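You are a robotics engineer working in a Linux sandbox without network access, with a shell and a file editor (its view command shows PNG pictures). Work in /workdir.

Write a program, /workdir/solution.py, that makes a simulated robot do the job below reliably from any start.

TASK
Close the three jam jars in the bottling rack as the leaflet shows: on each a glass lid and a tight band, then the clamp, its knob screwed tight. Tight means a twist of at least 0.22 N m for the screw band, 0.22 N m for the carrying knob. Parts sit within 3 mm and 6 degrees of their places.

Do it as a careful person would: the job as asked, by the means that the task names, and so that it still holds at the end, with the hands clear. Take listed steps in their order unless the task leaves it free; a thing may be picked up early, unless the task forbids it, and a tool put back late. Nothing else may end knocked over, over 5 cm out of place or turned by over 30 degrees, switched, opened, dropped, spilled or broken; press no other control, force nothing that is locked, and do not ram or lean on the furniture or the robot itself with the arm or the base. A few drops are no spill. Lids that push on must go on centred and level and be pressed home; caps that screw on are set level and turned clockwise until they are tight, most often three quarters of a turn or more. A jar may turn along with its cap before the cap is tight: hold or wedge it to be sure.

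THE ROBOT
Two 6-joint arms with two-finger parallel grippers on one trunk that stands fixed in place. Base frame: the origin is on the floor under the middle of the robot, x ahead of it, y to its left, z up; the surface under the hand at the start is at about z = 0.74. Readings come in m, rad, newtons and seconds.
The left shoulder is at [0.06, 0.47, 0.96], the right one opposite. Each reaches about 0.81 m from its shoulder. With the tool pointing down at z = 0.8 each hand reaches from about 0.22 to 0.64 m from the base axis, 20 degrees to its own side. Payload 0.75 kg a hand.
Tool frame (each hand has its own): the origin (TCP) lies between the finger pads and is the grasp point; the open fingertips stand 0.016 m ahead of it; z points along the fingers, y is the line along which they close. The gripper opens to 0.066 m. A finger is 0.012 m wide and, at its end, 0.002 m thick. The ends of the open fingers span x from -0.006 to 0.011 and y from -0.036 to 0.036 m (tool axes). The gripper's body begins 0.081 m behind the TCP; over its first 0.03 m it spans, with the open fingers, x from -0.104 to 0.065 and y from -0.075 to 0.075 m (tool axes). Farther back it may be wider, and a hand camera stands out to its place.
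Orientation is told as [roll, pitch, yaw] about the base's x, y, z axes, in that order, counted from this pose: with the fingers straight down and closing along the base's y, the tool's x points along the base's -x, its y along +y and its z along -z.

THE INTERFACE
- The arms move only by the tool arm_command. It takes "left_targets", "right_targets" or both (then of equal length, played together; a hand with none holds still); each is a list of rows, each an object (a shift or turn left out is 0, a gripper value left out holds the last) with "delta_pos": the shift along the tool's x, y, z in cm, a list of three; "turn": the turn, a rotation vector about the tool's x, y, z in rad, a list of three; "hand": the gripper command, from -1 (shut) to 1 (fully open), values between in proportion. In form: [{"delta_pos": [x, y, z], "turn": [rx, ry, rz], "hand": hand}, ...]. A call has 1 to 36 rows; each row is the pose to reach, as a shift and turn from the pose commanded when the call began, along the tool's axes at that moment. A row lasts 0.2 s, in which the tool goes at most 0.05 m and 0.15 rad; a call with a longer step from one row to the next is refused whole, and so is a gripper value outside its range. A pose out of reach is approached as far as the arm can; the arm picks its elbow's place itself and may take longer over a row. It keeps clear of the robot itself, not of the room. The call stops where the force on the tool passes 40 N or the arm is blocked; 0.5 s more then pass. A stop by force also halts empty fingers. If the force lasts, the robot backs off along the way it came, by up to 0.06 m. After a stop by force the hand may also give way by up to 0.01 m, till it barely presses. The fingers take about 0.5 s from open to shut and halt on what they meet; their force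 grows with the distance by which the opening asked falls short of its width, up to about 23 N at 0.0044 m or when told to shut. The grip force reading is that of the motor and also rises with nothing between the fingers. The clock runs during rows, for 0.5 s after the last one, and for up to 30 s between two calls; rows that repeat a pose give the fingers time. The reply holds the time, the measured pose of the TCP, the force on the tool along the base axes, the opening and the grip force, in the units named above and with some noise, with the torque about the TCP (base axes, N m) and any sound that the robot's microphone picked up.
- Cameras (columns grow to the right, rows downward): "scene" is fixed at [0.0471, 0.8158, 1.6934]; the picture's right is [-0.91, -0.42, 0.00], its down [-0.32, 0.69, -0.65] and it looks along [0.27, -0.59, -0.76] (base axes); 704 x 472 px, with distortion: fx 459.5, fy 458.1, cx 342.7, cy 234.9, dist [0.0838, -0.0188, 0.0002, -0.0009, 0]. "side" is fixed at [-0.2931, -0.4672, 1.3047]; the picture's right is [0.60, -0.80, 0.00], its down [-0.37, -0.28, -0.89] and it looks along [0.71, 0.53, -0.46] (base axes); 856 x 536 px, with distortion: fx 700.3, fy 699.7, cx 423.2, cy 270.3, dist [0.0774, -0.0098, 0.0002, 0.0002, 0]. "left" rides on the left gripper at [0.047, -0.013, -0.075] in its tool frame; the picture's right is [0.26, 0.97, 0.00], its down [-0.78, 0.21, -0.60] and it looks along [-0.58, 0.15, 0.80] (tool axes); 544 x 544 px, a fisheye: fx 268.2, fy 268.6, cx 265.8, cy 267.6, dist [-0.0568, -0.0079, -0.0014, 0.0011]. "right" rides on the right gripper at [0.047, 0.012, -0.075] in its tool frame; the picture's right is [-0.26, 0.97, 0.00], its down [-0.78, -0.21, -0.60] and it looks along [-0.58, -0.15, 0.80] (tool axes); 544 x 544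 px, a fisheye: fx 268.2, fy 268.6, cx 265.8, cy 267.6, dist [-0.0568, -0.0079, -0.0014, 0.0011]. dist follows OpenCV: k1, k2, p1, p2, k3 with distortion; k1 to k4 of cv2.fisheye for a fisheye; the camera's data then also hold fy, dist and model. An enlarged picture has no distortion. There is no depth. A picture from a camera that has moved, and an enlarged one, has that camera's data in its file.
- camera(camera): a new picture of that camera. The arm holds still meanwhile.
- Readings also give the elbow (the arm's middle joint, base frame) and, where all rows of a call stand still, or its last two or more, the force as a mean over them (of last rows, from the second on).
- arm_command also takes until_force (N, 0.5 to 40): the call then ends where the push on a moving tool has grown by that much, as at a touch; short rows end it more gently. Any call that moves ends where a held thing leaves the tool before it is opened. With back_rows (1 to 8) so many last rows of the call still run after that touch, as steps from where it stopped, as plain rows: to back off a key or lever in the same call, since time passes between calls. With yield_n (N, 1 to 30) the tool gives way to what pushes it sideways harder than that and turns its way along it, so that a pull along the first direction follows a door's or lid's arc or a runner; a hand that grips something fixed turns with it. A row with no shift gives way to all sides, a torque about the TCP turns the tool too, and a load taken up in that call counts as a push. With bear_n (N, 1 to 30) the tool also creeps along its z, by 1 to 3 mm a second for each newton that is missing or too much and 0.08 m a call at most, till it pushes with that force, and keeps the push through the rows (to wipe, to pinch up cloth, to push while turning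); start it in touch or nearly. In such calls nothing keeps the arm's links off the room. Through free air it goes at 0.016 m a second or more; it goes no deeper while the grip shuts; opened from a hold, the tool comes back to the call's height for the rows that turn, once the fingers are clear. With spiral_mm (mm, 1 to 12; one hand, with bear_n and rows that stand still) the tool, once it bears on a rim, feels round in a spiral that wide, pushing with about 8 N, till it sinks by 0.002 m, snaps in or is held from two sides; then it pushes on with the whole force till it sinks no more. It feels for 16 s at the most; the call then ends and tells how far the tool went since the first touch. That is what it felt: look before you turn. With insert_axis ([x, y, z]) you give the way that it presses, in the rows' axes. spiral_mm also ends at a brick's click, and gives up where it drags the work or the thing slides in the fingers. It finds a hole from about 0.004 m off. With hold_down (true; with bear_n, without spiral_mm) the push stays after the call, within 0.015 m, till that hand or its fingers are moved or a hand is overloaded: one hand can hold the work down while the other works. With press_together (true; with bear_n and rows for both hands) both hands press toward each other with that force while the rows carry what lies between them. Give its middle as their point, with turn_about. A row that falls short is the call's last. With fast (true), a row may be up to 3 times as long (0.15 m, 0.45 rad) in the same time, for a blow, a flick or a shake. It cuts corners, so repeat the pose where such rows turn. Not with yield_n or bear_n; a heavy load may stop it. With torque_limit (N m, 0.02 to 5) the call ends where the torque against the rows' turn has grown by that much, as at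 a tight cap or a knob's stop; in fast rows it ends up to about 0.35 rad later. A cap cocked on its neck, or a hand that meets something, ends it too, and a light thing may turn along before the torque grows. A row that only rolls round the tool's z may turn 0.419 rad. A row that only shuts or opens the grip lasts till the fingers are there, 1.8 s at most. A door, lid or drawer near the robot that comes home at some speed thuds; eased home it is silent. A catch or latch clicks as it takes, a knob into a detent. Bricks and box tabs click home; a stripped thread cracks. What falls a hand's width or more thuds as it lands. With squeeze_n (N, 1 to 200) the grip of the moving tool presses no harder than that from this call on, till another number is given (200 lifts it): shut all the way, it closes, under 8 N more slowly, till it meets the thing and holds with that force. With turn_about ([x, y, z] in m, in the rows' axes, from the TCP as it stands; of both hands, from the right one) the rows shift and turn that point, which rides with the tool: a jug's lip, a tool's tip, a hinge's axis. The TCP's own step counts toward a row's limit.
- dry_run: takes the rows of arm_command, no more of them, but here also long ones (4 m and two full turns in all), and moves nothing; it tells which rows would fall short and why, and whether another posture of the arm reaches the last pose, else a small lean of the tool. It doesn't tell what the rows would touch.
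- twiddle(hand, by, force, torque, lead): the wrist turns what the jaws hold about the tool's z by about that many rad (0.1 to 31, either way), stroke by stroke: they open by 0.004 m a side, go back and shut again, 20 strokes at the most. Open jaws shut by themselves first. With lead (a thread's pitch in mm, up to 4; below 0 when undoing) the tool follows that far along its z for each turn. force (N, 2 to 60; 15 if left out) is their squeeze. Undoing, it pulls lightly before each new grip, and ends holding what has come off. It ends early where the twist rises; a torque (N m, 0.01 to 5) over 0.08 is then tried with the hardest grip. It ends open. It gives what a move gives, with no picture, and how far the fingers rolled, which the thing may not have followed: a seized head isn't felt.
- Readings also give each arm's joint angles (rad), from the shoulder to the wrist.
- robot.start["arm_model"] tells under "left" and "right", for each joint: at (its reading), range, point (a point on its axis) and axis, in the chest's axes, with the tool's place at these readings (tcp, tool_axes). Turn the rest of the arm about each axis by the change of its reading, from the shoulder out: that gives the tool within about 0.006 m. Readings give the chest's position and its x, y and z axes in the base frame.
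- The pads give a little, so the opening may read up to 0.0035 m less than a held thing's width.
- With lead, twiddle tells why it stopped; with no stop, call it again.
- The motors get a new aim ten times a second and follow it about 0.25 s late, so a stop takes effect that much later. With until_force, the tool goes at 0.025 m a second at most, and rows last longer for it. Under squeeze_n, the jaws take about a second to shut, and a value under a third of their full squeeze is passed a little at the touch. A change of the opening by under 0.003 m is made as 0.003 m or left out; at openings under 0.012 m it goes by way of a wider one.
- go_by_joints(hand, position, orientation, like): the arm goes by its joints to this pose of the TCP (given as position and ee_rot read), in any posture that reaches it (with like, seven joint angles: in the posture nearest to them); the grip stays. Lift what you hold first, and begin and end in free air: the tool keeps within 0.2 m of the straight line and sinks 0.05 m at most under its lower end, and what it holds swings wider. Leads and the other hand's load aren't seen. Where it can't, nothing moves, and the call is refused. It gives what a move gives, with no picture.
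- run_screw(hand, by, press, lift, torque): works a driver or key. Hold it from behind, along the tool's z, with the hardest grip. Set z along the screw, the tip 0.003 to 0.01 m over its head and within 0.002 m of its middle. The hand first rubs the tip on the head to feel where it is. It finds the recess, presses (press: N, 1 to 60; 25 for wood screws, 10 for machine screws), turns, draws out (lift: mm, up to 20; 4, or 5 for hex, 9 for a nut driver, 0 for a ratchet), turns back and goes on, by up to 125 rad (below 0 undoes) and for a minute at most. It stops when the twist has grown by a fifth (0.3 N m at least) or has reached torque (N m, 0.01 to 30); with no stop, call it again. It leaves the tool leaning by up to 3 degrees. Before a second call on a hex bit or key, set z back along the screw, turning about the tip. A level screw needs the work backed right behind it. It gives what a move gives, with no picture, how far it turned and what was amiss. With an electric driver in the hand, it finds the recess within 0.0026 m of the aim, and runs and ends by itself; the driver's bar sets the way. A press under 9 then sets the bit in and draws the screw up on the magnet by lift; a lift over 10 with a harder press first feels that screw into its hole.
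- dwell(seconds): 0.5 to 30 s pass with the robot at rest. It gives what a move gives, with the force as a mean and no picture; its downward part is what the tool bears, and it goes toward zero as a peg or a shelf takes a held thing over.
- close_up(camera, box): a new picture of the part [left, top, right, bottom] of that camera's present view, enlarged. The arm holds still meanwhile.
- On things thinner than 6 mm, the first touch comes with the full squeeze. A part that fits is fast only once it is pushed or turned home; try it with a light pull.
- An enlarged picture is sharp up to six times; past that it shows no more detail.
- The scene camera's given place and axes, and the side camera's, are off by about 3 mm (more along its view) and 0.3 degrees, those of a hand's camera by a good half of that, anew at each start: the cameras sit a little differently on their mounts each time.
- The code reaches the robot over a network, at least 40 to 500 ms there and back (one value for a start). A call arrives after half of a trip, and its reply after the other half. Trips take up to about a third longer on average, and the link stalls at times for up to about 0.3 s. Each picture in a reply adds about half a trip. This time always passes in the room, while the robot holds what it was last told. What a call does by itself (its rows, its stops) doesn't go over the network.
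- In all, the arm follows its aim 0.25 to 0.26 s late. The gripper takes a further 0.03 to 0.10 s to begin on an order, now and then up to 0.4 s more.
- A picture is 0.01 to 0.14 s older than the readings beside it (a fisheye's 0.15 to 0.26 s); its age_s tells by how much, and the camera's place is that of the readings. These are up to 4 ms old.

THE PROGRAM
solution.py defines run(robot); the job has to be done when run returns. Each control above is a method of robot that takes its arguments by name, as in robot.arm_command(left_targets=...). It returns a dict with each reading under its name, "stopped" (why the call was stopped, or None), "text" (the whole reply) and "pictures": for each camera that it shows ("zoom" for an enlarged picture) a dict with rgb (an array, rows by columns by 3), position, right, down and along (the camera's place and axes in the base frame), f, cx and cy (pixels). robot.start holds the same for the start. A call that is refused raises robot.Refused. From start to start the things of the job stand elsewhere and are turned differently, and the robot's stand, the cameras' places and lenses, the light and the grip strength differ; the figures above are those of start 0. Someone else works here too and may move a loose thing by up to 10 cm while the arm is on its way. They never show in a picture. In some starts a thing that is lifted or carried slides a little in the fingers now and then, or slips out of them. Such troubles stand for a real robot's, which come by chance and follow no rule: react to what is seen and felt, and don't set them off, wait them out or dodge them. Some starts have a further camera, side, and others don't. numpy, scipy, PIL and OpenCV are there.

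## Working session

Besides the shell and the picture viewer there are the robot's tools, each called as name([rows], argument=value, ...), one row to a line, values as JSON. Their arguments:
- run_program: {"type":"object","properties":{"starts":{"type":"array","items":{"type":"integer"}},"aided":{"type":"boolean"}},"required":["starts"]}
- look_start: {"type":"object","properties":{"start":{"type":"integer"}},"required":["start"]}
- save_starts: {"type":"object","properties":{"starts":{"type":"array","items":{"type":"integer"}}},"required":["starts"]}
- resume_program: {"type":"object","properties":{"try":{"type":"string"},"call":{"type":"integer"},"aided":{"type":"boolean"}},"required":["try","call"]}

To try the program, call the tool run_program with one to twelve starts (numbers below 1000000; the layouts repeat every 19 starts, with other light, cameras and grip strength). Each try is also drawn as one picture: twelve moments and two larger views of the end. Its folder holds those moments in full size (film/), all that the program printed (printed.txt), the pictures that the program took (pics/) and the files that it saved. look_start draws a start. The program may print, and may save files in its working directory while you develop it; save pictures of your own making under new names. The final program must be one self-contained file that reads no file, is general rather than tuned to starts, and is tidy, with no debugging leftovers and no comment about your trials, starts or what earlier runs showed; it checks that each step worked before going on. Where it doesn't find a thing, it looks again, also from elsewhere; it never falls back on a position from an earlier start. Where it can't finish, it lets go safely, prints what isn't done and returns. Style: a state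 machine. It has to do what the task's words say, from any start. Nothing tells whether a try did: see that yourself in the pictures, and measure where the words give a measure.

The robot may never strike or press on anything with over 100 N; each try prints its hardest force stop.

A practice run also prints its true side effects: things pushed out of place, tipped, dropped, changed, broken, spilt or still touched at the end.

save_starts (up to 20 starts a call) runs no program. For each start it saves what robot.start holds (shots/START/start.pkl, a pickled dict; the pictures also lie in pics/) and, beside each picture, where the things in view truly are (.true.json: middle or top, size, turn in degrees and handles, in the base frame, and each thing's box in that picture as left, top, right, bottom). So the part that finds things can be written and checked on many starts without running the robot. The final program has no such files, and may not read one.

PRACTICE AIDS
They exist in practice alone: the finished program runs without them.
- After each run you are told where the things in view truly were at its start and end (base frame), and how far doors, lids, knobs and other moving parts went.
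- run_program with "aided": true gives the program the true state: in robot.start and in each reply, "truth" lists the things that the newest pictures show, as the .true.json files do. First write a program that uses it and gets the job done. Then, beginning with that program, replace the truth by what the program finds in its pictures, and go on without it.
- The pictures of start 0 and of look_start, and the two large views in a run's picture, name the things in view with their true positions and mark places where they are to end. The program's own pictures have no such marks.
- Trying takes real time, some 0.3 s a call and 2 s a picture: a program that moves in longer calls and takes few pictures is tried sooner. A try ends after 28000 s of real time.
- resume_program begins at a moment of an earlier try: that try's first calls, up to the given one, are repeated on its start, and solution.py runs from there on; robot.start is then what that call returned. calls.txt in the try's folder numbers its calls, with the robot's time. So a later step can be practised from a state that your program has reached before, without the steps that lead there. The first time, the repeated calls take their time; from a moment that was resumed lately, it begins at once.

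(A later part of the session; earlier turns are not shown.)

```bash
cd /workdir && cat src/h_finding.py src/i_planning.py
```

```text
# ---------------------------------------------------------------- finding things on the table

ON_SIDE = rot_y(90 * DEG) @ rot_z(30 * DEG)
CELL = 2 * MM
TABLE_GRID = np.stack(np.meshgrid(np.arange(0.16, 0.86, CELL), np.arange(-0.56, 0.56, CELL), [TABLE_Z],
                                  indexing='ij'), axis=-1)[:, :, 0]


def beyond(board, points):
    """How far points lie outside the board, along its length and along its width."""
    return np.abs(apply(inv(board.T), points)[..., :2]) - BOARD_HALF * MM


def clarity(eye, points):
    """How well, from 0 to 1, a hand's camera shows points of the table: near and from above is best."""
    rays = eye[:3, 3] - points
    distance = np.linalg.norm(rays, axis=-1)
    return (np.minimum(0.32 / distance, 1) * rays[..., 2] / distance) ** 2


def ring_mean(image, radii):
    steps = np.arange(-radii[1] // 2, radii[1] // 2 + 1) * CELL / MM
    distance = np.hypot(*np.meshgrid(steps, steps))
    kernel = ((distance >= radii[0]) & (distance <= radii[1])).astype(np.float32)
    return cv2.filter2D(image.astype(np.float32), -1, kernel / kernel.sum())


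def likely_spots(shape, views, board, known, count):
    """Places where the views show the shape's colours, best first, as (point, strength)."""
    points = TABLE_GRID + UP * shape.level
    if board:
        points[..., 2] += BOARD.height * np.clip(1.3 - beyond(board, points).max(axis=-1) / 0.02, 0, 1)
    total, weight = np.zeros(points.shape[:2]), 0.5
    coarse = points[1::3, 1::3]
    for view in views:
        seen = view.sees(coarse.reshape(-1, 3), known).reshape(coarse.shape[:2])
        seen = cv2.resize(seen.astype(np.float32), total.shape[::-1]) > 0.99
        cues = colour_cues(view.sample(view.project(points))) * seen[..., None]
        score, usable = 1.0, seen
        for colour, more, less, usual in shape.contrasts:
            shares = [ring_mean(seen, ring) for ring in (more, less)]
            means = [ring_mean(cues[..., colour], ring) / (share + 1e-3) for ring, share in zip((more, less), shares)]
            score = np.minimum(score, np.tanh((means[0] - means[1]) / usual))
            usable = usable & (shares[0] > 0.8) & (shares[1] > 0.4)
        worth = usable * (2 * clarity(view.T, points) if view.fisheye else 1)
        total, weight = total + worth * score, weight + worth
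    total /= weight
    if board:
        total[(beyond(board, points) > [0.08, 0.2]).any(axis=-1)] = -1
    spots = []
    for _ in range(count):
        best = np.unravel_index(np.argmax(total), total.shape)
        spots.append((points[best], total[best]))
        total[np.linalg.norm(points - points[best], axis=-1) < 0.03] = -1
    return [(point, strength) for point, strength in spots if strength > 0.1]


def grounded(shape, R, spot, ground):
    """The pose, turned by R, in which a shape touches the ground under a spot."""
    lowest = min((solid.corners @ R[2]).min() for solid in shape.solids)
    return pose(R, [*(spot - R[:, 2] * shape.level)[:2], ground - lowest])


def resting_poses(shape, spot, board):
    """The ways in which a shape may rest at a spot: flat, tilted on the board's edge, or on its side."""
    outside = beyond(board, spot)
    grounds = [TABLE_Z + BOARD.height] * int(outside.max() < 0.008) + [TABLE_Z] * int(outside.max() > 0.005)
    spins = [rot_z(a) for a in np.arange(0, shape.period or 0.1, 30 * DEG)]
    spin = 10 * DEG if shape.period else 0
    shift = 2 * MM + shape.height / 20
    for ground, S in itertools.product(grounds, spins):
        yield grounded(shape, S, spot, ground), freedom([shift, shift, 0.5 * MM], [0, 0, spin])
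    for axis in np.flatnonzero((outside > -0.008) & (outside.max() < 0.025 + shape.level)):
        outward = board.T[:3, axis] * np.sign(board.T[:3, axis] @ (spot - board.T[:3, 3]))
        for angle, S in itertools.product((15, 33, 50), spins):
            R = rot(np.cross(UP, outward) * angle * DEG) @ S
            yield grounded(shape, R, spot, TABLE_Z), freedom([shift, shift, 1.5 * MM], [6 * DEG, 6 * DEG, spin])
    for ground, angle in itertools.product(grounds * shape.topples, np.arange(12) * 30 * DEG):
        R = rot_z(angle) @ ON_SIDE
        yield grounded(shape, R, spot, ground), freedom([shift, shift, 1.5 * MM], [4 * DEG, 4 * DEG, 10 * DEG])


def identify(shape, spot, views, board, known):
    """The shape in the pose that best explains the views at a spot, and how well it does."""
    around = spot + polygon(0.025, 0, 8)
    clearness = [view.sees(around, known).mean() ** 2 / np.linalg.norm(view.T[:3, 3] - spot) for view in views]
    chosen = [views[i] for i in np.argsort(clearness)[::-1][:3] if clearness[i] > 0.4 * max(clearness)]
    best, merit = None, 0
    for T, basis in resting_poses(shape, spot, board) if chosen else ():
        thing = Thing(shape, T)
        fit = search(chosen, [thing], basis, thing.middle, known, tries=1)
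        if fit.merit - 0.02 * (tilt(T) > 0.1) > merit:
            best, merit = thing.moved(fit.move), fit.merit - 0.02 * (tilt(T) > 0.1)
    return best, merit


def find_parts(shape, wanted, views, board, known):
    """Up to so many things of a shape that the views show, besides the known ones."""
    found = []
    for spot, strength in likely_spots(shape, views, board, known, 14):
        others = known + [thing for thing, _ in found]
        sure = sum(merit > 1.25 * shape.enough for _, merit in found)
        if sure < wanted and all(np.linalg.norm(other.middle - spot) > 0.035 for other in others):
            thing, merit = identify(shape, spot, views, board, others)
            note('  cand', shape.name, spot, '%.2f %.2f' % (strength, merit), thing)  # dev
            if merit > shape.enough and all(np.linalg.norm(other.middle - thing.middle) > 0.03 for other in others):
                found.append((thing, merit))
    return [thing for thing, _ in sorted(found, key=lambda pair: -pair[1])[:wanted]]


def find_rack(views):
    """The board and the rack on it, as fixed cameras show them, or None."""
    for spot, _ in likely_spots(RACK, views, None, [], 1):
        guesses = [Thing(RACK, pose(rot_z(yaw), [*spot[:2], TABLE_Z + BOARD.height])) for yaw in SPINS[:16:2]]
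        fits = [search(views, [guess], freedom([0.012, 0.012, 0], [0, 0, 7 * DEG]), spot) for guess in guesses]
        guess, fit = max(zip(guesses, fits), key=lambda pair: pair[1].merit)
        board = Thing(BOARD, pose(rot_z(90 * DEG), [*spot[:2], TABLE_Z]))
        under = search(views, [board], freedom([0.04, 0.04, 0], [0, 0, 4 * DEG]), spot, [guess], tries=12)
        note('rack', fit.quality, 'board', under.quality)  # dev
        if fit.quality > RACK.enough and under.quality > BOARD.enough:
            return board.moved(under.move), guess.moved(fit.move)
    return None


# ---------------------------------------------------------------- choosing poses for the hands

CHANGE_COST = 1.2


class Terrain:
    """Height maps, grown sideways by several margins, of the things, the robot's platform and the counter."""
    CORNER, SIZE = np.array([0.0, -0.65]), (1300, 950)
    PLATFORM, COUNTER = box([0, 0.195], [-1, 1], [0.85]), box([-0.005, 1], [-1, -0.312], [0.165])
    MARGINS, COSTS = (2, 5, 9, 15), (np.inf, 1.0, 0.4, 0.15)
    FINGER_POINTS = np.vstack([FINGER.surface(6 * MM), [p for p in FINGER.surface(2.5 * MM) if p[2] > 0]])
    BODY_POINTS = np.vstack([solid.surface(9 * MM) for solid in HAND_BODY + CAMERA_AND_WRIST])

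    def __init__(self, board, things, failed_tools):
        self.failed_tools = failed_tools
        heights = np.full(self.SIZE, TABLE_Z, np.float32)
        pieces = [apply(T, solid.corners) for thing in (board, *things) for T, solid in thing.pieces()]
        pieces += [self.PLATFORM, self.COUNTER + board.T[:3, 3]]
        for corners in sorted(pieces, key=lambda corners: corners[:, 2].max()):
            cv2.fillConvexPoly(heights, cv2.convexHull(self.cells(corners)), corners[:, 2].max())
        self.top = float(heights.max())
        self.maps = np.stack([cv2.dilate(heights, cv2.getStructuringElement(cv2.MORPH_ELLIPSE, (2 * margin + 1,) * 2))
                              for margin in self.MARGINS], axis=-1)

    def cells(self, points):
        return np.clip((points[..., :2] - self.CORNER) / MM, 0, np.subtract(self.SIZE[::-1], 1)).astype(np.int32)

    def heights(self, points):
        cells = self.cells(points)
        return self.maps[cells[..., 1], cells[..., 0]]

    def costs(self, hand, tools, opening, leeway=0):
        """How awkward each pose is for a hand: infinite where it is out of reach or would touch something."""
        slack = hand.slack(tools) + 0.12 * leeway
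        costs = np.where(slack > 0, 0.6 * np.exp(-np.abs(slack) / 0.12), np.inf)
        for failed in self.failed_tools:
            costs += 1.5 * np.exp(-(((tools - failed) / [0.4, 0.4, 0.4, 0.03]) ** 2).sum(axis=(1, 2)))
        finger = self.FINGER_POINTS + [0, opening / 2, 0]
        points = np.vstack([finger, finger * [1, -1, 1], self.BODY_POINTS])
        headroom = (1.5 - 3 * leeway) * MM + (0.07 - 0.05 * leeway) * (FINGER_TIP - points[:, 2])
        for index in np.flatnonzero(slack > 0):
            placed = apply(tools[index], points) - headroom[:, None] * UP
            placed = placed[placed[:, 2] < self.top]
            costs[index] += max(itertools.compress(self.COSTS, (self.heights(placed) > placed[:, 2:]).any(axis=0)), default=0)
        return costs


def holding_costs(hand, terrain, shape, tools, opening, leeway=0):
    """How awkward it is to take or leave a shape with the tool at each pose, coming from above."""
    askew = 0.8 * np.arccos(-tools[:, 2, 2].clip(-1, 1)) ** 2 + 6 * tools[:, 2, 1] ** 2
    within_reach = hand.slack(raised(tools, shape.entry + 10 * MM)) > -0.05 - 0.25 * leeway
    return np.where(within_reach, askew + terrain.costs(hand, tools, opening, leeway), np.inf)


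class Place:
    """A pose for a shape, with the cost of every grasp on it there for each hand."""

    def __init__(self, shape, T, terrain, turns=(0,), falls_to=None, is_seat=False):
        self.shape, self.T, self.terrain, self.turns = shape, T, terrain, turns
        self.falls_to, self.is_seat = falls_to, is_seat
        self.entry = shape.entry if is_seat else 3 * MM
        self.tables = {}

    def costs(self, hand, grip, lean):
        """By spin, the least over the turns about its own axis with which the shape may lie here."""
        if (hand, grip, lean) not in self.tables:
            costs, tools = np.full(len(SPINS), np.inf), self.T @ grip.tools(lean, SPINS)
            downward = grip.allowed & (tools[:, 2, 2] < -0.25) & (np.abs(tools[:, 2, 1]) < 0.45)
            if downward.any():
                costs[downward] = holding_costs(hand, self.terrain, self.shape, tools[downward], grip.opening)
            self.tables[hand, grip, lean] = np.resize(costs.reshape(len(self.turns), -1).min(axis=0), len(SPINS))
        return self.tables[hand, grip, lean]

    def best_turn(self, hand, opening):
        """The cost and pose of the easiest way to lay down here what the hand holds."""
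        poses = self.T @ spun(SPINS[list(self.turns)])
        costs = holding_costs(hand, self.terrain, self.shape, poses @ inv(hand.held.T), opening, leeway=1)
        return costs.min(), poses[np.argmin(costs)]


class Transfer:
    """The easiest way for one of the hands to take a shape from one place to another.

    landing is where the shape is to be set down, in the rack's frame, once it is in the fingers.
    """

    def __init__(self, hands, source, target):
        self.cost, self.target, self.landing = np.inf, target, None
        for hand, grip in itertools.product(hands, source.shape.grips):
            for lean in grip.leans:
                costs = source.costs(hand, grip, lean) + grip.cost
                if costs.min() < self.cost:
                    costs = costs + target.costs(hand, grip, lean)
                    if costs.min() < self.cost:
                        self.cost, self.hand, self.grip = costs.min(), hand, grip
                        self.grasp = grip.tools(lean, [SPINS[np.argmin(costs)]])[0]
                        self.text = '%s h%.0f lean%.0f' % (hand.side, grip.height / MM, lean / DEG)  # dev


def free_spots(board, terrain, count):
    """Points of flat and empty ground on the board or before it, well spread and midway between the arms first."""
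    spots = []
    for offset in itertools.product(np.arange(-0.255, 0.1, 0.025), np.arange(-0.25, 0.26, 0.025)):
        spot = board.T[:3, 3] + [*offset, 0]
        heights = [terrain.heights(spot + polygon(radius, 0, 16))[:, -1] for radius in (0, 0.025, 0.045, 0.065)]
        if np.ptp(heights[:2]) < MM and np.max(heights) < TABLE_Z + BOARD.height + MM:
            spots.append(np.r_[spot[:2], heights[0][0]])
    chosen = []
    for spot in sorted(spots, key=lambda spot: abs(spot[1]) + abs(spot[0] - 0.31)):
        if all(np.linalg.norm(spot - other) > 0.09 for other in chosen):
            chosen.append(spot)
    return chosen[:count]


def way_stations(shape, board, terrain):
    """Places where a shape can be left to be grasped anew: those where it ends upright, and those on its side."""
    upright, lying = [], []
    for spot in free_spots(board, terrain, 4):
        level = Place(shape, pose(p=spot), terrain, range(len(SPINS)))
        upright.append(level)
        for R in spun(SPINS[::6])[:, :3, :3]:
            if shape.topples:
                lying.append(Place(shape, grounded(shape, R @ ON_SIDE, spot, spot[2]), terrain, shape.turns))
            elif shape is not CLAMP:
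                T = grounded(shape, R @ rot_y(22 * DEG), spot, spot[2])
                upright.append(Place(shape, T, terrain, level.turns, falls_to=level))
    return upright, lying


def routes(hands, source, goal, board, changes):
    """Yields the cost and the first transfer of routes to the goal with so many changes of grasp."""
    if changes == 0:
        direct = Transfer(hands, source, goal)
        yield direct.cost, direct
        return
    upright, lying = way_stations(source.shape, board, source.terrain)
    onward = {station: Transfer(hands, station.falls_to or station, goal).cost + 0.8 * bool(station.falls_to)
              for station in upright}
    for station in upright if changes == 1 else lying:
        first = Transfer(hands, source, station)
        if first.cost < np.inf:
            rest = onward[station] if changes == 1 else min(Transfer(hands, station, then).cost + onward[then]
                                                            for then in upright)
            yield first.cost + changes * CHANGE_COST + rest, first


class Stroke:
    """The best lean and range of headings, from start down to end, for turning an upright thing clockwise.

    spin: the hand's present heading; count: the strokes made; resisted: how many in a row met a tight thread.
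    """
    STEP, LONGEST = 3 * DEG, 45

    def __init__(self, hands, thing, terrain):
        self.worth, self.grip = 0, thing.shape.grips[0]
        self.opening = self.grip.width + 8 * MM
        self.count, self.resisted, self.moments = 0, 0, [0.12]
        for hand, lean in itertools.product(hands, np.arange(0, 53, 4) * DEG):
            spins = heading(hand.chain.shoulder - thing.middle) + np.arange(-50, 51) * self.STEP
            costs = terrain.costs(hand, pose(p=thing.T[:3, 3]) @ self.grip.tools(lean, spins), self.opening)
            for first in np.flatnonzero(costs < np.inf):
                worst = np.maximum.accumulate(costs[first:first + self.LONGEST])
                steps = np.arange(len(worst))
                worth = steps / (steps + 25) * np.exp(-0.8 * worst - 0.8 * lean ** 2) * (steps > 3)
                if worth.max() > self.worth:
                    self.worth, self.hand, self.lean = worth.max(), hand, lean
                    self.end, self.start = spins[first], spins[first + np.argmax(worth)]
                    self.spin = self.end

    def tool(self, thing, spin):
        return pose(p=thing.T[:3, 3]) @ self.grip.tools(self.lean, [spin])[0]

    def twist(self, moment):
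        """By how much a moment exceeds what the joints' friction shows while the thread runs free."""
        excess = moment - np.median(self.moments)
        if excess < 0.15:
            self.moments.append(moment)
        return excess


class Lookout:
    """Poses from which a hand can look at the table, and how clearly each shows every patch of it."""

    def __init__(self, hand, board):
        self.hand = hand
        patches = TABLE_GRID[::12, ::12].reshape(-1, 3) + UP * 0.03
        self.patches = patches[(beyond(board, patches) < [0.04, 0.11]).all(axis=1)]
        poses = []
        for offset in itertools.product(np.linspace(-0.2, 0.07, 4), np.linspace(-0.3, 0.3, 7), (0.22, 0.29)):
            point = board.T[:3, 3] + offset
            outward = rot_z(heading(point - hand.chain.shoulder))
            poses += [pose(outward @ rot_y(-lean * DEG) @ rot_z(roll * DEG) @ TOOL_DOWN, point)
                      for lean in (-15, 5, 25) for roll in range(-120, 121, 40)]
        self.poses = np.array(poses)[hand.slack(np.array(poses)) > 0.2]
        self.joints = hand.chain.joints(self.poses)
        self.shown = np.array([self.shows(T) for T in self.poses])

    def shows(self, T):
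        view = self.hand.first_view
        view.T, view.riders = T @ self.hand.nominal_mount, view.riders or self.hand.riders()
        return view.sees(self.patches, margin=8 * MM) * view.shows(view.project(self.patches), 35) * clarity(view.T, self.patches)

    def interest(self, centre, radius):
        return np.exp(-(np.linalg.norm((self.patches - centre)[:, :2], axis=1) / radius) ** 4)

    def next_pose(self, interest):
        """The pose, not used before, that shows most of what is of interest; that interest is then lessened."""
        way = np.linalg.norm(self.joints - self.hand.arm.q, axis=1)
        best = np.argmax(self.shown @ interest * (1 - 0.04 * way) * np.minimum(way / 0.7, 1))
        interest *= 1 - 0.8 * self.shown[best]
        self.shown[best] *= 0.5
        return self.poses[best]
```

```bash
cd /workdir && cat src/j_job.py
```

```text
# ---------------------------------------------------------------- what is known about the table

class Seat:
    """Where a part belongs, in the rack's frame: over a centre, at one height when set down and another when tight."""

    def __init__(self, shape, centre, height, tight_height=None):
        self.shape = shape
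        self.T = pose(p=np.r_[centre, height] * MM)
        self.tight_height = tight_height and tight_height * MM
        self.vacate()

    def vacate(self):
        self.part, self.turned, self.tight = None, 0, False

    @property
    def done(self):
        return self.part is not None and (self.tight or self.tight_height is None)

    @property
    def turn_left(self):
        """About how far, in rad, the thread has still to run."""
        return 2 * np.pi * (self.T[2, 3] - self.tight_height) / self.shape.pitch - self.turned


class Bench:
    """The board, the rack, its seats in the leaflet's order, and the parts that still lie about."""

    def __init__(self, calibration):
        self.marks = calibration.marks
        sockets = sorted(SOCKETS, key=lambda centre: -self.rack.T[0, :2] @ centre)
        self.seats = [Seat(shape, centre, *heights)
                      for shape, *heights in ((JAR, 10), (LID, 78.3), (BAND, 80, 74.8)) for centre in sockets]
        self.seats += [Seat(CLAMP, (0, 0), 95.5), Seat(KNOB, (0, 0), 119, 111.5)]
        self.loose, self.failed_tools = [], []

    @property
    def board(self):
        return self.marks[BOARD]

    @property
    def rack(self):
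        return self.marks[RACK]

    def seated(self, seat):
        return seat.part.moved(self.rack.T)

    def things(self):
        return [self.rack] + [self.seated(seat) for seat in self.seats if seat.part] + self.loose

    def beside(self, point):
        """The rack, and all parts but those right at, over or under a point."""
        return [thing for thing in self.things()
                if thing.shape is RACK or np.linalg.norm((thing.middle - point)[:2]) > 12 * MM]

    def terrain(self, point, without=None):
        return Terrain(self.board, [thing for thing in self.beside(point) if thing is not without], self.failed_tools)

    def missing(self, shape):
        return (sum(seat.shape is shape and not seat.part for seat in self.seats)
                - sum(thing.shape is shape for thing in self.loose))

    def find(self, shape, views):
        if self.missing(shape):
            self.loose += find_parts(shape, self.missing(shape), views, self.board, self.things())

    def measure(self, view, thing, shift, turn, spin, R=None):
        """The thing where the view shows it, or None; it may be off by about so many millimetres and degrees."""
        own = thing.T[:3, :3]
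        basis = np.vstack([freedom(np.multiply(shift, MM), np.multiply(turn, DEG) * np.array([1, 1, R is not None]),
                                   own if R is None else R),
                           freedom(0, [0, 0, spin * DEG * bool(thing.shape.period)], own)])
        fit = search([view], [thing], basis, thing.middle, self.beside(thing.middle))
        note('  measure n%d q%.2f x%.1f' % (fit.count, fit.quality, fit.x @ fit.x), fit.x @ basis, thing.moved(fit.move))  # dev
        record('measure', shape=thing.shape.name, T=fit.move @ thing.T, T0=thing.T)  # dev
        return thing.moved(fit.move) if fit.merit > thing.shape.enough else None

    def route(self, hands, seat):
        """The loose part that is easiest to bring to a seat, and the first transfer on its way."""
        parts = [thing for thing in self.loose if thing.shape is seat.shape]
        best, T = (np.inf, None, parts[0]), self.rack.T @ seat.T
        for changes, part in itertools.product(range(3), parts):
            if best[0] > changes * (CHANGE_COST + 0.4):
                source = Place(seat.shape, part.T, self.terrain(part.middle))
                goal = Place(seat.shape, T, self.terrain(T[:3, 3], part), seat.shape.turns, is_seat=True)
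                options = [(*route, part) for route in routes(hands, source, goal, self.board, changes)]
                best = min([best, *options], key=lambda option: option[0])
        note(' route', best[2], best[0], *([best[1].text, best[1].target.T[:3, 3]] if best[1] else []))  # dev
        return best[2], best[1]


# ---------------------------------------------------------------- the job

class State(enum.Enum):
    LOCATE = enum.auto()
    SURVEY = enum.auto()
    CHOOSE = enum.auto()
    SEARCH = enum.auto()
    APPROACH = enum.auto()
    GRASP = enum.auto()
    CARRY = enum.auto()
    LOWER = enum.auto()
    INSPECT = enum.auto()
    ENGAGE = enum.auto()
    TWIST = enum.auto()
    VERIFY = enum.auto()
    REVIEW = enum.auto()
    RECOVER = enum.auto()
    FINISH = enum.auto()
    END = enum.auto()


class Job:
    """The state machine: each state is the method of that name, which returns the next state."""
    MOST_SETBACKS = 25

    def __init__(self, robot):
        self.robot = robot
        self.calibration = Calibration()
        self.hands = [Hand(robot, side, self.calibration) for side in ('right', 'left')]
        self.hand = self.hands[0]
        self.bench, self.lookouts = None, {}
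        self.seat = self.part = self.transfer = self.aim = self.stroke = self.last_seen = None
        self.setbacks = self.tries = 0

    def run(self):
        state = State.LOCATE
        while state is not State.END:
            note(state.name, 't=%.0f' % self.robot.clock, '#%d' % self.robot.n)  # dev
            self.robot.checkpoint(self, state)  # dev
            try:
                state = getattr(self, state.name.lower())()
            except (Setback, self.robot.Refused) as trouble:
                print(f'{state.name.lower()}: {trouble}')
                note('!!! SETBACK', trouble)  # dev
                self.setbacks += 1
                if state is State.FINISH:
                    state = State.END
                else:
                    state = State.RECOVER if self.setbacks <= self.MOST_SETBACKS else State.FINISH

    @property
    def safe_height(self):
        return TABLE_Z + 0.185

    def use(self, hand):
        for other in self.hands:
            if other is not hand:
                other.park(self.safe_height)
        self.hand = hand

    def look(self):
        return self.hand.look([seat.part for seat in self.bench.seats if seat.done], self.bench.loose)

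    def look_around(self, hand, centre, radius, count):
        """Pictures of a region, each from a new place."""
        self.use(hand)
        interest, views = self.lookouts[hand].interest(centre, radius), []
        for _ in range(count):
            hand.travel(self.lookouts[hand].next_pose(interest), self.safe_height, FULL_OPENING)
            views.append(self.look())
        return views

    def check_hold(self):
        """Makes sure that the part is still in the fingers, and sees how it sits there."""
        hand, held = self.hand, self.hand.held
        if hand.arm.opening < self.transfer.grip.width - 12 * MM:
            hand.held = None
            raise Setback(f'the {held.shape.name} has slipped out of the fingers')
        view = self.look()
        tool = hand.tool
        seen = (self.bench.measure(view, held.moved(tool), [2, 1, 2], [2, 4, 2], 1, tool[:3, :3])
                or self.bench.measure(view, held.moved(tool), [5, 1, 5], [5, 14, 5], 12, tool[:3, :3]))
        if seen:
            hand.held = seen.moved(inv(tool))
        self.last_seen = hand.held.moved(tool).middle
        return view

    def release(self):
        """Opens the fingers gently and draws them up."""
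        hand = self.hand
        hand.grip(hand.arm.opening + 6 * MM)
        hand.held = None
        hand.grip(hand.arm.opening + 8 * MM)
        hand.move(raised(hand.tool, 20 * MM), 7 * MM)
        hand.move(raised(hand.tool, 25 * MM), 12 * MM)

    def locate(self):
        """Finds the board and the rack in the fixed cameras, with the arms out of the way."""
        for hand in self.hands:
            hand.park(self.safe_height)
        cameras = [name for name in ('scene', 'side') if name in self.robot.start['pictures']]
        fresh = (self.robot.camera(camera=name)['pictures'][name] for name in cameras)
        for picture in itertools.chain(fresh, (self.robot.start['pictures'][name] for name in cameras)):
            found = find_rack([View(picture)])
            if found:
                note(*found)  # dev
                self.calibration.marks.update(zip((BOARD, RACK), found))
                self.bench = Bench(self.calibration)
                self.lookouts = {hand: Lookout(hand, self.bench.board) for hand in self.hands}
                return State.SURVEY
        raise Setback('the rack is not in sight')

    def survey(self):
        """Lets each hand take its bearings on the rack, and finds the loose parts."""
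        views = []
        for hand in self.hands:
            side = self.bench.board.middle + [0, np.sign(hand.chain.shoulder[1]) * 0.24, 0]
            views += self.look_around(hand, self.bench.rack.middle, 0.15, 3)[1:]
            views += self.look_around(hand, side, 0.27, 5)
        note(self.bench.board, self.bench.rack)  # dev
        for shape in (JAR, BAND, CLAMP, KNOB, LID):
            self.bench.find(shape, views)
        return State.CHOOSE

    def choose(self):
        """Takes up the next step of the leaflet, and picks the part and the grasp for it."""
        self.seat = seat = next((seat for seat in self.bench.seats if not seat.done), None)
        self.tries, self.aim = 0, None
        if seat is None:
            return State.REVIEW
        if seat.part:
            return State.ENGAGE
        if self.last_seen is not None or not any(thing.shape is seat.shape for thing in self.bench.loose):
            return State.SEARCH
        self.part, self.transfer = self.bench.route(self.hands, seat)
        if not self.transfer:
            self.lose_track()
            raise Setback(f'no hand can get at the {seat.shape.name}')
        return State.APPROACH

    def lose_track(self):
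        self.last_seen = self.part.middle
        self.bench.loose.remove(self.part)

    def keep_track(self, part):
        self.last_seen = None
        self.bench.loose.append(part)

    def search(self):
        """Looks for a missing part, first about where it was last seen, then all over the table."""
        shape, views = self.seat.shape, []
        regions = [] if self.last_seen is None else [(self.last_seen, 0.13, 3)]
        regions += [(self.bench.board.middle + [0, y, 0], 0.27, 5) for y in (0.2, -0.2)]
        self.last_seen, missing = None, self.bench.missing(shape)
        for centre, radius, count in regions:
            hand = min(self.hands, key=lambda hand: np.linalg.norm(hand.chain.shoulder - centre))
            views += self.look_around(hand, centre, radius, count)
            self.bench.find(shape, views)
            if self.bench.missing(shape) < missing:
                return State.CHOOSE
        raise Setback(f'a {shape.name} is not to be seen')

    def approach(self):
        """Goes over the part and looks whether it still lies there."""
        hand, grasp, part = self.transfer.hand, self.transfer.grasp, self.part
        self.use(hand)
        self.aim = part.T @ grasp
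        hand.travel(raised(self.aim, part.over(self.aim) + 25 * MM), self.safe_height, self.transfer.grip.opening)
        seen = self.bench.measure(self.look(), part, 2.5, 4, 4)
        self.lose_track()
        if not seen:
            self.aim = None
            raise Setback(f'the {part.shape.name} is not where it was')
        self.part = seen = seen.levelled(5 * DEG)
        change = gap(self.aim, seen.T @ grasp)
        if np.linalg.norm(change[3:]) > 8 * DEG:
            self.keep_track(seen)
            raise Setback(f'the {part.shape.name} lies otherwise than it seemed')
        self.aim = seen.T @ grasp if hand.slack(seen.T @ grasp) > -0.03 else shifted(self.aim, change[:3])
        return State.GRASP

    def grasp(self):
        """Lowers the open fingers around the part, shuts them and lifts it."""
        hand, grip, tool, name = self.hand, self.transfer.grip, self.aim, self.part.shape.name
        way_out, clear = unit(UP - tool[:3, 1] * tool[2, 1]), self.part.over(tool) + 4 * MM
        hand.move(shifted(tool, way_out * (clear + 10 * MM)), learn=0.6)
        hand.move(shifted(tool, way_out * clear), learn=0.6)
        hand.settle(shifted(tool, way_out * clear), TIPS, 2, 3)
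        hand.move(tool)
        miss = apply(hand.tool, TIPS) - apply(tool, TIPS)
        note('  down', miss, hand.arm.force * MM)  # dev
        if np.linalg.norm(miss) > 6 * MM:
            raise Setback(f'the fingers do not get down to the {name}')
        hand.settle(tool, TIPS, 1.3, 1.5)
        hand.grip(0)
        note('  shut', hand.arm.opening / MM, apply(hand.tool, TIPS) - apply(tool, TIPS), self.part)  # dev
        if not -11 * MM < hand.arm.opening - grip.width < 2 * MM:
            raise Setback(f'the fingers have missed the {name}')
        hand.held = self.part.moved(inv(hand.tool))
        hand.held.T[1, 3] -= apply(hand.held.T, UP * grip.height)[1]
        hand.move(raised(hand.tool, 30 * MM), 10 * MM)
        self.aim = None
        self.check_hold()
        return State.CARRY

    def tool_at(self, height):
        """The tool's pose when the part that it holds is so high over where it is to go."""
        return raised(self.bench.rack.T @ self.transfer.landing, height) @ inv(self.hand.held.T)

    def carry(self):
        """Carries the part over its place or, if it cannot be put there as it is held, over free ground."""
        hand, transfer = self.hand, self.transfer
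        cost, T = transfer.target.best_turn(hand, transfer.grip.opening)
        if cost == np.inf or self.tries > 2:
            terrain = Terrain(self.bench.board, self.bench.things(), self.bench.failed_tools)
            stations = sum(way_stations(hand.held.shape, self.bench.board, terrain), [])
            transfer.target = min(stations, key=lambda station: station.best_turn(hand, transfer.grip.opening)[0])
            cost, T = transfer.target.best_turn(hand, transfer.grip.opening)
        note('  place cost', cost, T[:3, 3])  # dev
        transfer.landing = inv(self.bench.rack.T) @ T
        self.aim = self.tool_at(0)
        hand.travel(self.tool_at(transfer.target.entry + 24 * MM), self.safe_height)
        self.check_hold()
        return State.LOWER

    def lower(self):
        """Lines the part up by sight, sets it down and lets go."""
        hand, target, shape = self.hand, self.transfer.target, self.hand.held.shape

        def off():
            return ((hand.tool - self.tool_at(0)) @ hand.held.T)[:3, 3]

        hand.move(self.tool_at(target.entry + 14 * MM), learn=0.6)
        hand.move(self.tool_at(target.entry + 5 * MM), learn=0.6)
        for _ in range(3 * target.is_seat):
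            hand.settle(self.tool_at(target.entry + 5 * MM), hand.held.T[:3, 3], 0.7, 3)
            self.check_hold()
            note('  hover', off())  # dev
            if np.linalg.norm(off()[:2]) < MM:
                break
        hand.move(self.tool_at(0), 4 * MM)
        note('  down', off(), hand.arm.force * MM)  # dev
        if off()[2] > 1.2 * MM:
            hand.move(self.tool_at(-min(off()[2], 4 * MM)), 2 * MM)
        self.calibration.loosen(0.1 * target.is_seat)
        self.check_hold()
        note('  down', off(), hand.arm.force * MM)  # dev
        if off()[2] > 4 * MM and target.is_seat:
            raise Setback(f'the {shape.name} does not go down on its seat')
        self.part = hand.held.moved(hand.tool)
        self.release()
        self.aim = None
        if target.is_seat:
            return State.INSPECT
        self.keep_track(Thing(shape, target.falls_to.T) if target.falls_to else self.part.levelled(20 * DEG))
        return State.CHOOSE

    def inspect(self):
        """Sees whether the part that was just let go sits on its seat."""
        seat, shape = self.seat, self.seat.shape
        view = self.look()
        expected = Thing(shape, self.bench.rack.T @ self.transfer.landing)
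        seen = self.bench.measure(view, expected, 2, 3, 5)
        if not seen:
            raise Setback(f'the {shape.name} is not on its seat')
        off = gap(expected.T, seen.T)
        note('  seated', off[:3], tilt(seen.T) / DEG, off[5] / DEG)  # dev
        if np.linalg.norm(off[:3]) > 4 * MM or tilt(seen.T) > 7 * DEG or (shape is CLAMP and abs(off[5]) > 3.5 * DEG):
            self.keep_track(seen)
            raise Setback(f'the {shape.name} sits badly')
        seat.part, self.last_seen = Thing(shape, self.transfer.landing), None
        return State.CHOOSE

    def sight(self):
        """Sees where the part that is being screwed down is now; returns its height in the rack."""
        seat = self.seat
        self.calibration.loosen(0.2)
        view = self.look()
        seen = self.bench.measure(view, self.bench.seated(seat), [1.2, 1.2, 2], 2, 14)
        if not seen:
            return None
        foot = apply(inv(self.bench.rack.T), seen.T[:3, 3])
        seat.part.T = shifted(seat.part.T, 0.6 * (foot - seat.part.T[:3, 3]))
        return foot[2]

    def wrench(self, spin, height=0):
        """The tool's pose around the part that is being screwed down."""
        return raised(self.stroke.tool(self.bench.seated(self.seat), spin), height)

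    def engage(self):
        """Puts the open fingers around a band or the knob."""
        part = self.bench.seated(self.seat)
        self.stroke = stroke = Stroke(self.hands, part, self.bench.terrain(part.middle))
        if not stroke.worth:
            raise Setback(f'no hand can turn the {part.shape.name}')
        hand = stroke.hand
        note(' stroke', hand.side, stroke.lean / DEG, *((np.array([stroke.start, stroke.end]) - heading(hand.chain.shoulder - part.middle)) / DEG))  # dev
        self.use(hand)
        self.aim = self.wrench(stroke.end)
        hand.travel(self.wrench(stroke.end, 30 * MM), self.safe_height, stroke.opening)
        if self.sight() is None:
            self.seat.vacate()
            self.last_seen = part.middle
            raise Setback(f'the {part.shape.name} is no longer on its seat')
        hand.move(self.wrench(stroke.end, 17 * MM), learn=0.6)
        hand.settle(self.wrench(stroke.end, 17 * MM), TIPS, 1.5, 3)
        hand.move(self.wrench(stroke.end))
        return State.TWIST

    def sweep(self, end, pitch=0, **options):
        """Swings the hand round the part to a heading, sinking by the pitch with each turn."""
        hand, start = self.hand, self.stroke.spin
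        spins = np.linspace(start, end, int(abs(end - start) / (7 * DEG)) + 2)[1:]
        tools = [self.wrench(spin, (spin - start) / (2 * np.pi) * pitch) for spin in spins]
        if not hand.arm.follow([hand.chain.joints(hand.reading_for(tool)) for tool in tools], **options):
            end += wrap(heading(hand.tool[:, 0]) - end)
            self.tries += 1
        if hand.arm.hindered or self.tries > 12:
            raise Setback(f'the {hand.side} arm is held up')
        self.stroke.spin = end
        return start - end

    def twist(self):
        """One stroke: swings back, grips, and turns clockwise till the stroke ends or the part resists."""
        hand, seat, stroke = self.hand, self.seat, self.stroke
        while stroke.spin < stroke.start:
            self.sweep(stroke.start, learn=0.3)
        if stroke.count % 3 == 0:
            self.sight()
        stroke.count += 1
        hand.settle(self.wrench(stroke.spin), TIPS, 1.6, 2.5)
        hand.grip(0)
        resistance, wary = 0, stroke.resisted > 0
        while resistance < 3 and stroke.spin > stroke.end + DEG:
            if abs(hand.arm.opening + 1.5 * MM - stroke.grip.width) > 3.5 * MM:
                raise Setback(f'the fingers do not sit on the {seat.shape.name}')
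            step = min(max(seat.turn_left - 70 * DEG, 14 * DEG), stroke.spin - stroke.end)
            step = self.sweep(stroke.spin - (5 * DEG if wary else step), seat.shape.pitch)
            seat.turned += step
            seat.part.T = raised(seat.part.T, -seat.shape.pitch * step / (2 * np.pi)) @ pose(rot_z(-step))
            twist = stroke.twist(hand.arm.moment[2])
            resistance = resistance + int(twist > 0.22) + int(twist > 0.34) if twist > 0.08 else 0
            wary |= twist > 0.15
            note('  turn %d: %.0f w%.1f Mz %.2f %.2f lag %.1f' % (stroke.count, seat.turned / DEG, hand.arm.opening / MM, hand.arm.moment[2], twist, wrap(heading(hand.tool[:, 0]) - stroke.spin) / DEG), hand.arm.force * MM, apply(hand.tool, TIPS) - apply(self.wrench(stroke.spin), TIPS), self.bench.seated(seat))  # dev
        hand.grip(stroke.opening)
        stroke.resisted = stroke.resisted + 1 if resistance >= 3 else 0
        return State.VERIFY if stroke.resisted == 2 or seat.turn_left < -3 * np.pi else State.TWIST

    def verify(self):
        """Sees whether the part that resisted two strokes has also run all the way down its thread."""
        seat = self.seat
        self.hand.move(raised(self.hand.tool, 25 * MM), 7 * MM)
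        height = self.sight()
        note('  height', height and (height - seat.tight_height) / MM)  # dev
        if height is None or height > seat.tight_height + 2.5 * MM or not self.stroke.resisted:
            seat.turned = 0
            raise Setback(f'the {seat.shape.name} is not tight')
        seat.tight = True
        return State.CHOOSE

    def review(self):
        return State.FINISH

    def recover(self):
        """After a setback: frees the hand, and goes on from what is known."""
        if not self.bench:
            return State.LOCATE
        if self.aim is not None:
            self.bench.failed_tools.append(self.aim)
        self.aim = None
        self.calibration.loosen(0.4)
        if self.hand.held:
            self.tries += 1
            return State.CARRY
        self.release()
        return State.CHOOSE

    def finish(self):
        """Takes the hands away and tells what is not done."""
        undone = [seat.shape.name for seat in self.bench.seats if not seat.done] if self.bench else ['everything']
        print('not done: ' + ', '.join(undone) if undone else 'the jars are closed and clamped')
        for hand in self.hands:
            hand.park(self.safe_height)
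        return State.END


def run(robot):
    Job(robot).run()
```

```bash
cd /workdir && cat dev/lib.py dev/harness.py solution.py build.py; cat dev/data.py dev/sub.py dev/ctx.sh dev/text.py; ls dev tmp runs
```

```text
import glob,pickle,time,sys
for _f in sorted(glob.glob('/workdir/src/*.py')): exec(compile(open(_f).read(),_f,'exec'))
from plot import panel,grid
np.set_printoptions(precision=3,suppress=True,linewidth=170)
def load(fn):
    out=[]
    with open(fn,'rb') as f:
        while True:
            try: out.append(pickle.load(f))
            except Exception: return out
def rpy(a): return Rotation.from_euler('xyz',a).as_matrix()@TOOL_DOWN
NAMES={'plum jam jar':(JAR,30),'glass lid':(LID,0),'screw band':(BAND,0),'three-armed clamp':(CLAMP,90),'carrying knob':(KNOB,0),'bottling rack':(RACK,90),'preserving board':(BOARD,0)}
def true_things(tr):
    out=[]
    for t in tr:
        if t['name'] in NAMES:
            s,y=NAMES[t['name']];T=pose(rot_z((t['yaw']+y)*DEG),np.array(t['centre'])-[0,0,s.height/2])
            if s is CLAMP: T=T@pose(p=[-0.0155,0,0])
            th=Thing(s,T);th.tilt=t['tilt'];out.append(th)
    return out
def draw(view,things,others=(),S=2,crop=None,size=None):
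    tr=Trace(view,things,others,3)
    im=np.clip(view.rgb[...,::-1],0,255).astype(np.uint8);o=np.zeros(2)
    if crop is not None:
        c,h=crop;o=np.array(c)-h;S=size/(2*h);dim=(size,size)
    else: dim=(int(im.shape[1]*S),int(im.shape[0]*S))
    im=cv2.warpAffine(im,np.array([[S,0,-o[0]*S],[0,S,-o[1]*S]],float),dim,flags=cv2.INTER_CUBIC)
    if len(tr.points):
        for u,s in zip(tr.pixels,tr.support()):
            cv2.circle(im,tuple(np.round((u-o)*S*16).astype(int)),16,(0,255,0) if s>0.3 else (255,0,255),-1,cv2.LINE_AA,4)
    return im

TRUTH=[];OFFSET=np.zeros(3);LOG=[sys.stdout]
def fmt(a):
    if isinstance(a,Thing):
        o='%s%s t%.0f'%(a.shape.name,fmt(a.middle),tilt(a.T)/DEG);c=[t for t in TRUTH if t.shape is a.shape]
        if c:
            t=min(c,key=lambda t:np.linalg.norm(t.middle-a.middle));o+=' <err%s t%d'%(fmt(a.middle-t.middle-OFFSET),t.tilt)
            if a.shape in(JAR,CLAMP,RACK,BOARD) and t.tilt<20: o+=' y%.1f'%(wrap(heading(a.T[:,0])-heading(t.T[:,0]),a.shape.period or np.pi)/DEG)
            o+='>'
        return o
    if isinstance(a,np.ndarray): return '('+' '.join(('%.1f' if abs(x)<.02 else '%.0f')%(x*1e3) for x in a)+')'
    if isinstance(a,(float,np.floating)): return '%.2f'%a
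    return str(a)
REC=[None]
def record(name,**k):
    if REC[0]: REC[0].note(name,n=REC[0].n,**k)
def note(*a): print(*map(fmt,a),file=LOG[0],flush=True)
"""dev wrapper: logs every call, keeps truth for the notes, real-time limit, checkpoints."""
import os
os.environ['OMP_NUM_THREADS']=os.environ['OPENBLAS_NUM_THREADS']='1'
import sys,traceback; sys.path.insert(0,'/workdir/dev')
import lib
from lib import *
cv2.setNumThreads(1)
class Rec:
    def __init__(s,robot,limit,log=True):
        s.r=robot; s.start=s.last=robot.start; s.Refused=robot.Refused; s.f=open('log.pkl' if log else os.devnull,'wb'); pickle.dump(('start',{},robot.start),s.f); s.n=0; s.t0=time.time(); s.limit=limit; s.clock=0; s.hook=None; s.seen(robot.start)
    def seen(s,r):
        s.clock=r.get('clock',s.clock)
        if 'truth' in r: TRUTH[:]=true_things(r['truth'])
    def note(s,name,**k): pickle.dump((name,k,None),s.f); s.f.flush()
    def checkpoint(s,job,state):
        k=[t for t in TRUTH if t.shape is RACK]
        if k and state.name=='CHOOSE' and not OFFSET.any(): OFFSET[:]=job.bench.rack.middle-k[0].middle
        if s.hook: s.hook(job,state)
    def __getattr__(s,n):
        def call(**k):
            s.n+=1
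            if time.time()-s.t0>s.limit or os.path.exists('/workdir/STOP'): raise SystemExit('time limit')
            try: r=getattr(s.r,n)(**k)
            except s.Refused as e:
                pickle.dump(('refused',k,str(e)),s.f); raise
            pickle.dump((n,k,r),s.f); s.f.flush(); s.last=r; s.seen(r)
            extra=[l for l in r['text'].split('\n') if l and ('reach' in l or not l.startswith(('left','right','chest','clock','stops so','hardest press')))]
            if n not in('camera','close_up') and extra: note(' ## %d'%s.n,n,' | '.join(extra)[:160])
            return r
        return call
def main(robot,limit=2400,hook=None):
    LOG[0]=open('notes.txt','w');r=Rec(robot,limit);r.hook=hook;REC[0]=r
    try: lib.run(r)
    except BaseException as e: note('CRASH',traceback.format_exc());print('CRASH',repr(e))
    note('END real %.0f s, clock %.0f'%(time.time()-r.t0,r.clock))
import sys,os; sys.path.insert(0,'/workdir/dev')
import harness
def hook(job,state):
    job.MOST_SETBACKS=9
def run(robot): harness.main(robot,3300,hook)
"""concatenates src/*.py into one file, without the lines that end in '# dev'"""
import glob,sys
text=''.join(open(f).read() for f in sorted(glob.glob('/workdir/src/*.py')))
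text=''.join(l for l in text.splitlines(True) if not l.rstrip().endswith('# dev'))
out=sys.argv[1] if len(sys.argv)>1 else '/workdir/solution.py'
open(out,'w').write(text);compile(text,out,'exec')
assert 'note(' not in text
print(out,text.count('\n'),'lines; longest',max(map(len,text.splitlines())))
import sys; sys.path.insert(0,'/workdir/dev')
from lib import *
def views_of(run):
    L=load(f'/workdir/runs/{run}/log.pkl');start=L[0][2];out=[];last=None;scenes=[]
    for n,k,r in L:
        if n=='camera':
            last=r
            if k['camera']=='scene': scenes.append(View(r['pictures']['scene']))
        if n=='view':
            v=View(last['pictures'][k['side']]);v.rawT=v.T;v.T=k['T'];v.tag=k['tag'];v.tool=k['tool'];v.side=k['side'];v.truth=last.get('truth');v.reply=last;v.held=k['held']
            v.riders=[(inv(v.T)@k['tool']@T,s) for T,s in hand_solids(k['w'])];out.append(v)
    return start,out,scenes
def bgr(v): return np.clip(v.rgb[...,::-1],0,255).astype(np.uint8)
def sub(p,*pairs):
    p='/workdir/'+p;s=open(p).read()
    for a,b in pairs:
        assert s.count(a)==1,(p,a,s.count(a))
        s=s.replace(a,b)
    open(p,'w').write(s)
#!/bin/bash
# run pattern before after
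grep -v "  cand\|  turn " /workdir/runs/$1/notes.txt | grep -m${5:-1} -B$3 -A$4 -- "$2" | cut -c1-175
from data import *
L=load(f'/workdir/runs/{sys.argv[1]}/log.pkl');i=0
for n,k,rep in L[1:]:
    if rep:
        i+=1
        if str(i) in sys.argv[2:]: print(i,n,str(k)[:300],'\n',rep if isinstance(rep,str) else rep['text'])
dev:
__pycache__
base.py
bundle.py
ctx.sh
data.py
ex.py
harness.py
joints.py
lib.py
plans.py
plot.py
sub.py
text.py

runs:
002_start0
004_start8
005_start17
006_start17
007_start17
008_start17
008_start36
008_start55
009_start27
009_start46
009_start65
009_start8
010_start100
010_start101
010_start102
010_start103
010_start104
010_start107
010_start110
010_start111
010_start113
010_start122
010_start95
010_start97
011_start197
011_start198
011_start207
012_start217
012_start226
012_start227
013_start300
013_start301
013_start302
013_start303
014_start304
014_start306
014_start309
014_start310
014_start311
014_start313
014_start314
014_start317
014_start318
014_start319
014_start321
014_start322

tmp:
1.txt
2.txt
a.png
b.png
built.py
cal.pkl
cal2.pkl
cand100.txt
cand101.txt
cand102.txt
cand104.txt
cand110.txt
cand113.txt
cand95.txt
cnt.py
fr.npz
m.png
tri.py
```

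View /workdir/start0/pics/000_scene.png

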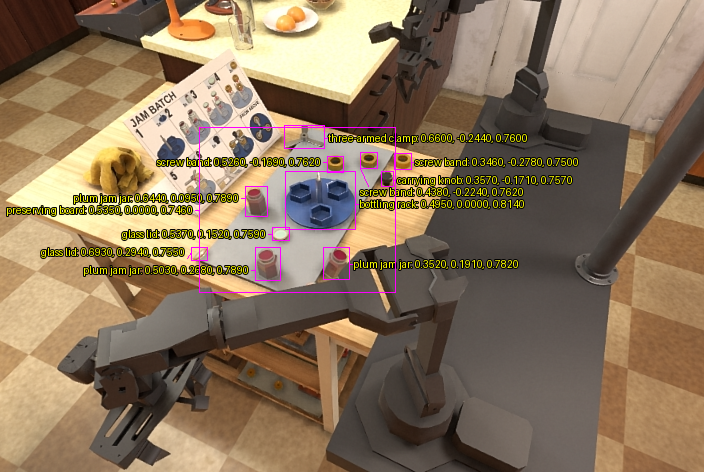

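```bash
cd /workdir && for r in 310 311 319; do echo == $r; dev/ctx.sh 014_start$r "do not get down" 14 3; done
```

```text
== 310
  measure n124 q0.49 x0.0 (-0.0 0.1 0.0 2.6 0.4 0.5) jar(464 2.8 800) t0 <err(0.6 0.8 1.0) t0 y-0.1>
  down (1.5 1.2 1.0) (-0.3 -1.8 7.9)
INSPECT t=200 #93
 look #94 (-0.0 -0.0 -0.3 0.5 0.6 -0.1)  rack n412 q0.38 x1 board n79 q0.67 x1
  measure n140 q0.44 x1.0 (1.2 0.8 1.4 3.2 2.7 -1.0) jar(464 2.8 800) t0 <err(0.3 0.8 1.4) t0 y0.1>
  seated (1.1 0.9 1.4) 0.24 -0.06
CHOOSE t=200 #94
 route jar(742 217 763) t90 <err(-0.2 2.2 -2.5) t90> 6.95 left h23 lean138 (303 65 765)
APPROACH t=200 #94
 look #97 (0.1 -0.2 0.6 0.6 -0.1 -0.7)  rack n0 q0.00 x0 board n26 q0.65 x1
  measure n162 q0.32 x0.7 (-0.8 -0.1 1.6 29 -6.1 16.5) jar(742 217 764) t90 <err(-1.0 2.1 -0.9) t90>
GRASP t=223 #97
  settle (-0.2 0.9 -1.1) #100
  down (2.3 -4.0 5.8) (3.4 -2.8 4.2)
!!! SETBACK the fingers do not get down to the jar
RECOVER t=229 #101
CHOOSE t=234 #105
SEARCH t=234 #105
== 311
  measure n128 q0.38 x0.0 (-0.1 0.1 0.0 4.7 2.2 4.5) jar(555 101 799) t0 <err(-0.3 0.2 0.4) t0 y0.4>
  down (-0.3 0.4 0.4) (12.1 -8.5 11.5)
INSPECT t=169 #64
 look #65 (-0.1 0.0 -0.4 -0.1 0.4 -0.2)  rack n266 q0.46 x1 board n46 q0.68 x0
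  measure n145 q0.40 x0.2 (-0.0 0.7 0.5 -0.3 -1.7 -8.0) jar(556 102 799) t0 <err(0.0 -0.5 0.5) t0 y-0.4>
  seated (0.1 0.6 0.5) 0.10 -0.46
CHOOSE t=169 #65
 route jar(649 194 789) t0 <err(0.4 0.2 -0.3) t0 y2.8> 0.31 left h63 lean24 (463 155 762)
APPROACH t=169 #65
 look #67 (0.0 -0.1 0.3 -0.5 -0.2 -0.0)  rack n74 q0.47 x0 board n39 q0.70 x0
  measure n204 q0.42 x0.3 (-0.5 -0.1 0.6 -0.7 -7.5 -33) jar(648 194 789) t0 <err(-0.1 0.1 0.4) t0 y0.9>
GRASP t=175 #67
  settle (-0.8 0.6 -1.2) #69
  down (-2.8 2.3 -5.3) (-14.7 9.0 4.3)
!!! SETBACK the fingers do not get down to the jar
RECOVER t=181 #70
CHOOSE t=187 #74
SEARCH t=187 #74
== 319
  measure n128 q0.47 x0.0 (-0.0 -0.1 -0.1 0.1 0.8 -2.2) jar(466 55 799) t0 <err(-0.4 0.8 0.5) t0 y-0.2>
  down (0.6 -0.1 0.5) (7.8 -8.9 9.5)
INSPECT t=216 #101
 look #102 (-0.0 0.1 -0.8 1.1 1.4 0.2)  rack n430 q0.41 x5 board n95 q0.71 x1
  measure n145 q0.50 x0.3 (0.5 0.0 0.9 3.1 15.3 -5.7) jar(466 55 800) t1 <err(-0.3 0.9 0.9) t0 y-0.4>
  seated (-0.1 0.1 0.9) 0.90 -0.33
CHOOSE t=216 #102
 route jar(755 317 764) t88 <err(0.5 -0.8 -0.9) t90> 5.86 left h34 lean132 (306 36 765)
APPROACH t=216 #102
 look #104 (0.1 0.1 0.7 -1.0 -1.4 -0.1)  rack n0 q0.00 x0 board n0 q0.00 x0
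  measure n168 q0.47 x0.7 (-0.9 0.8 -0.5 30 31 6.3) jar(754 317 764) t90 <err(-0.4 -0.0 -1.4) t90>
GRASP t=235 #104
  settle (-0.3 -0.1 0.0) #109
  down (5.6 1.3 7.1) (2.6 -0.3 4.5)
!!! SETBACK the fingers do not get down to the jar
RECOVER t=244 #110
CHOOSE t=249 #114
SEARCH t=249 #114
```

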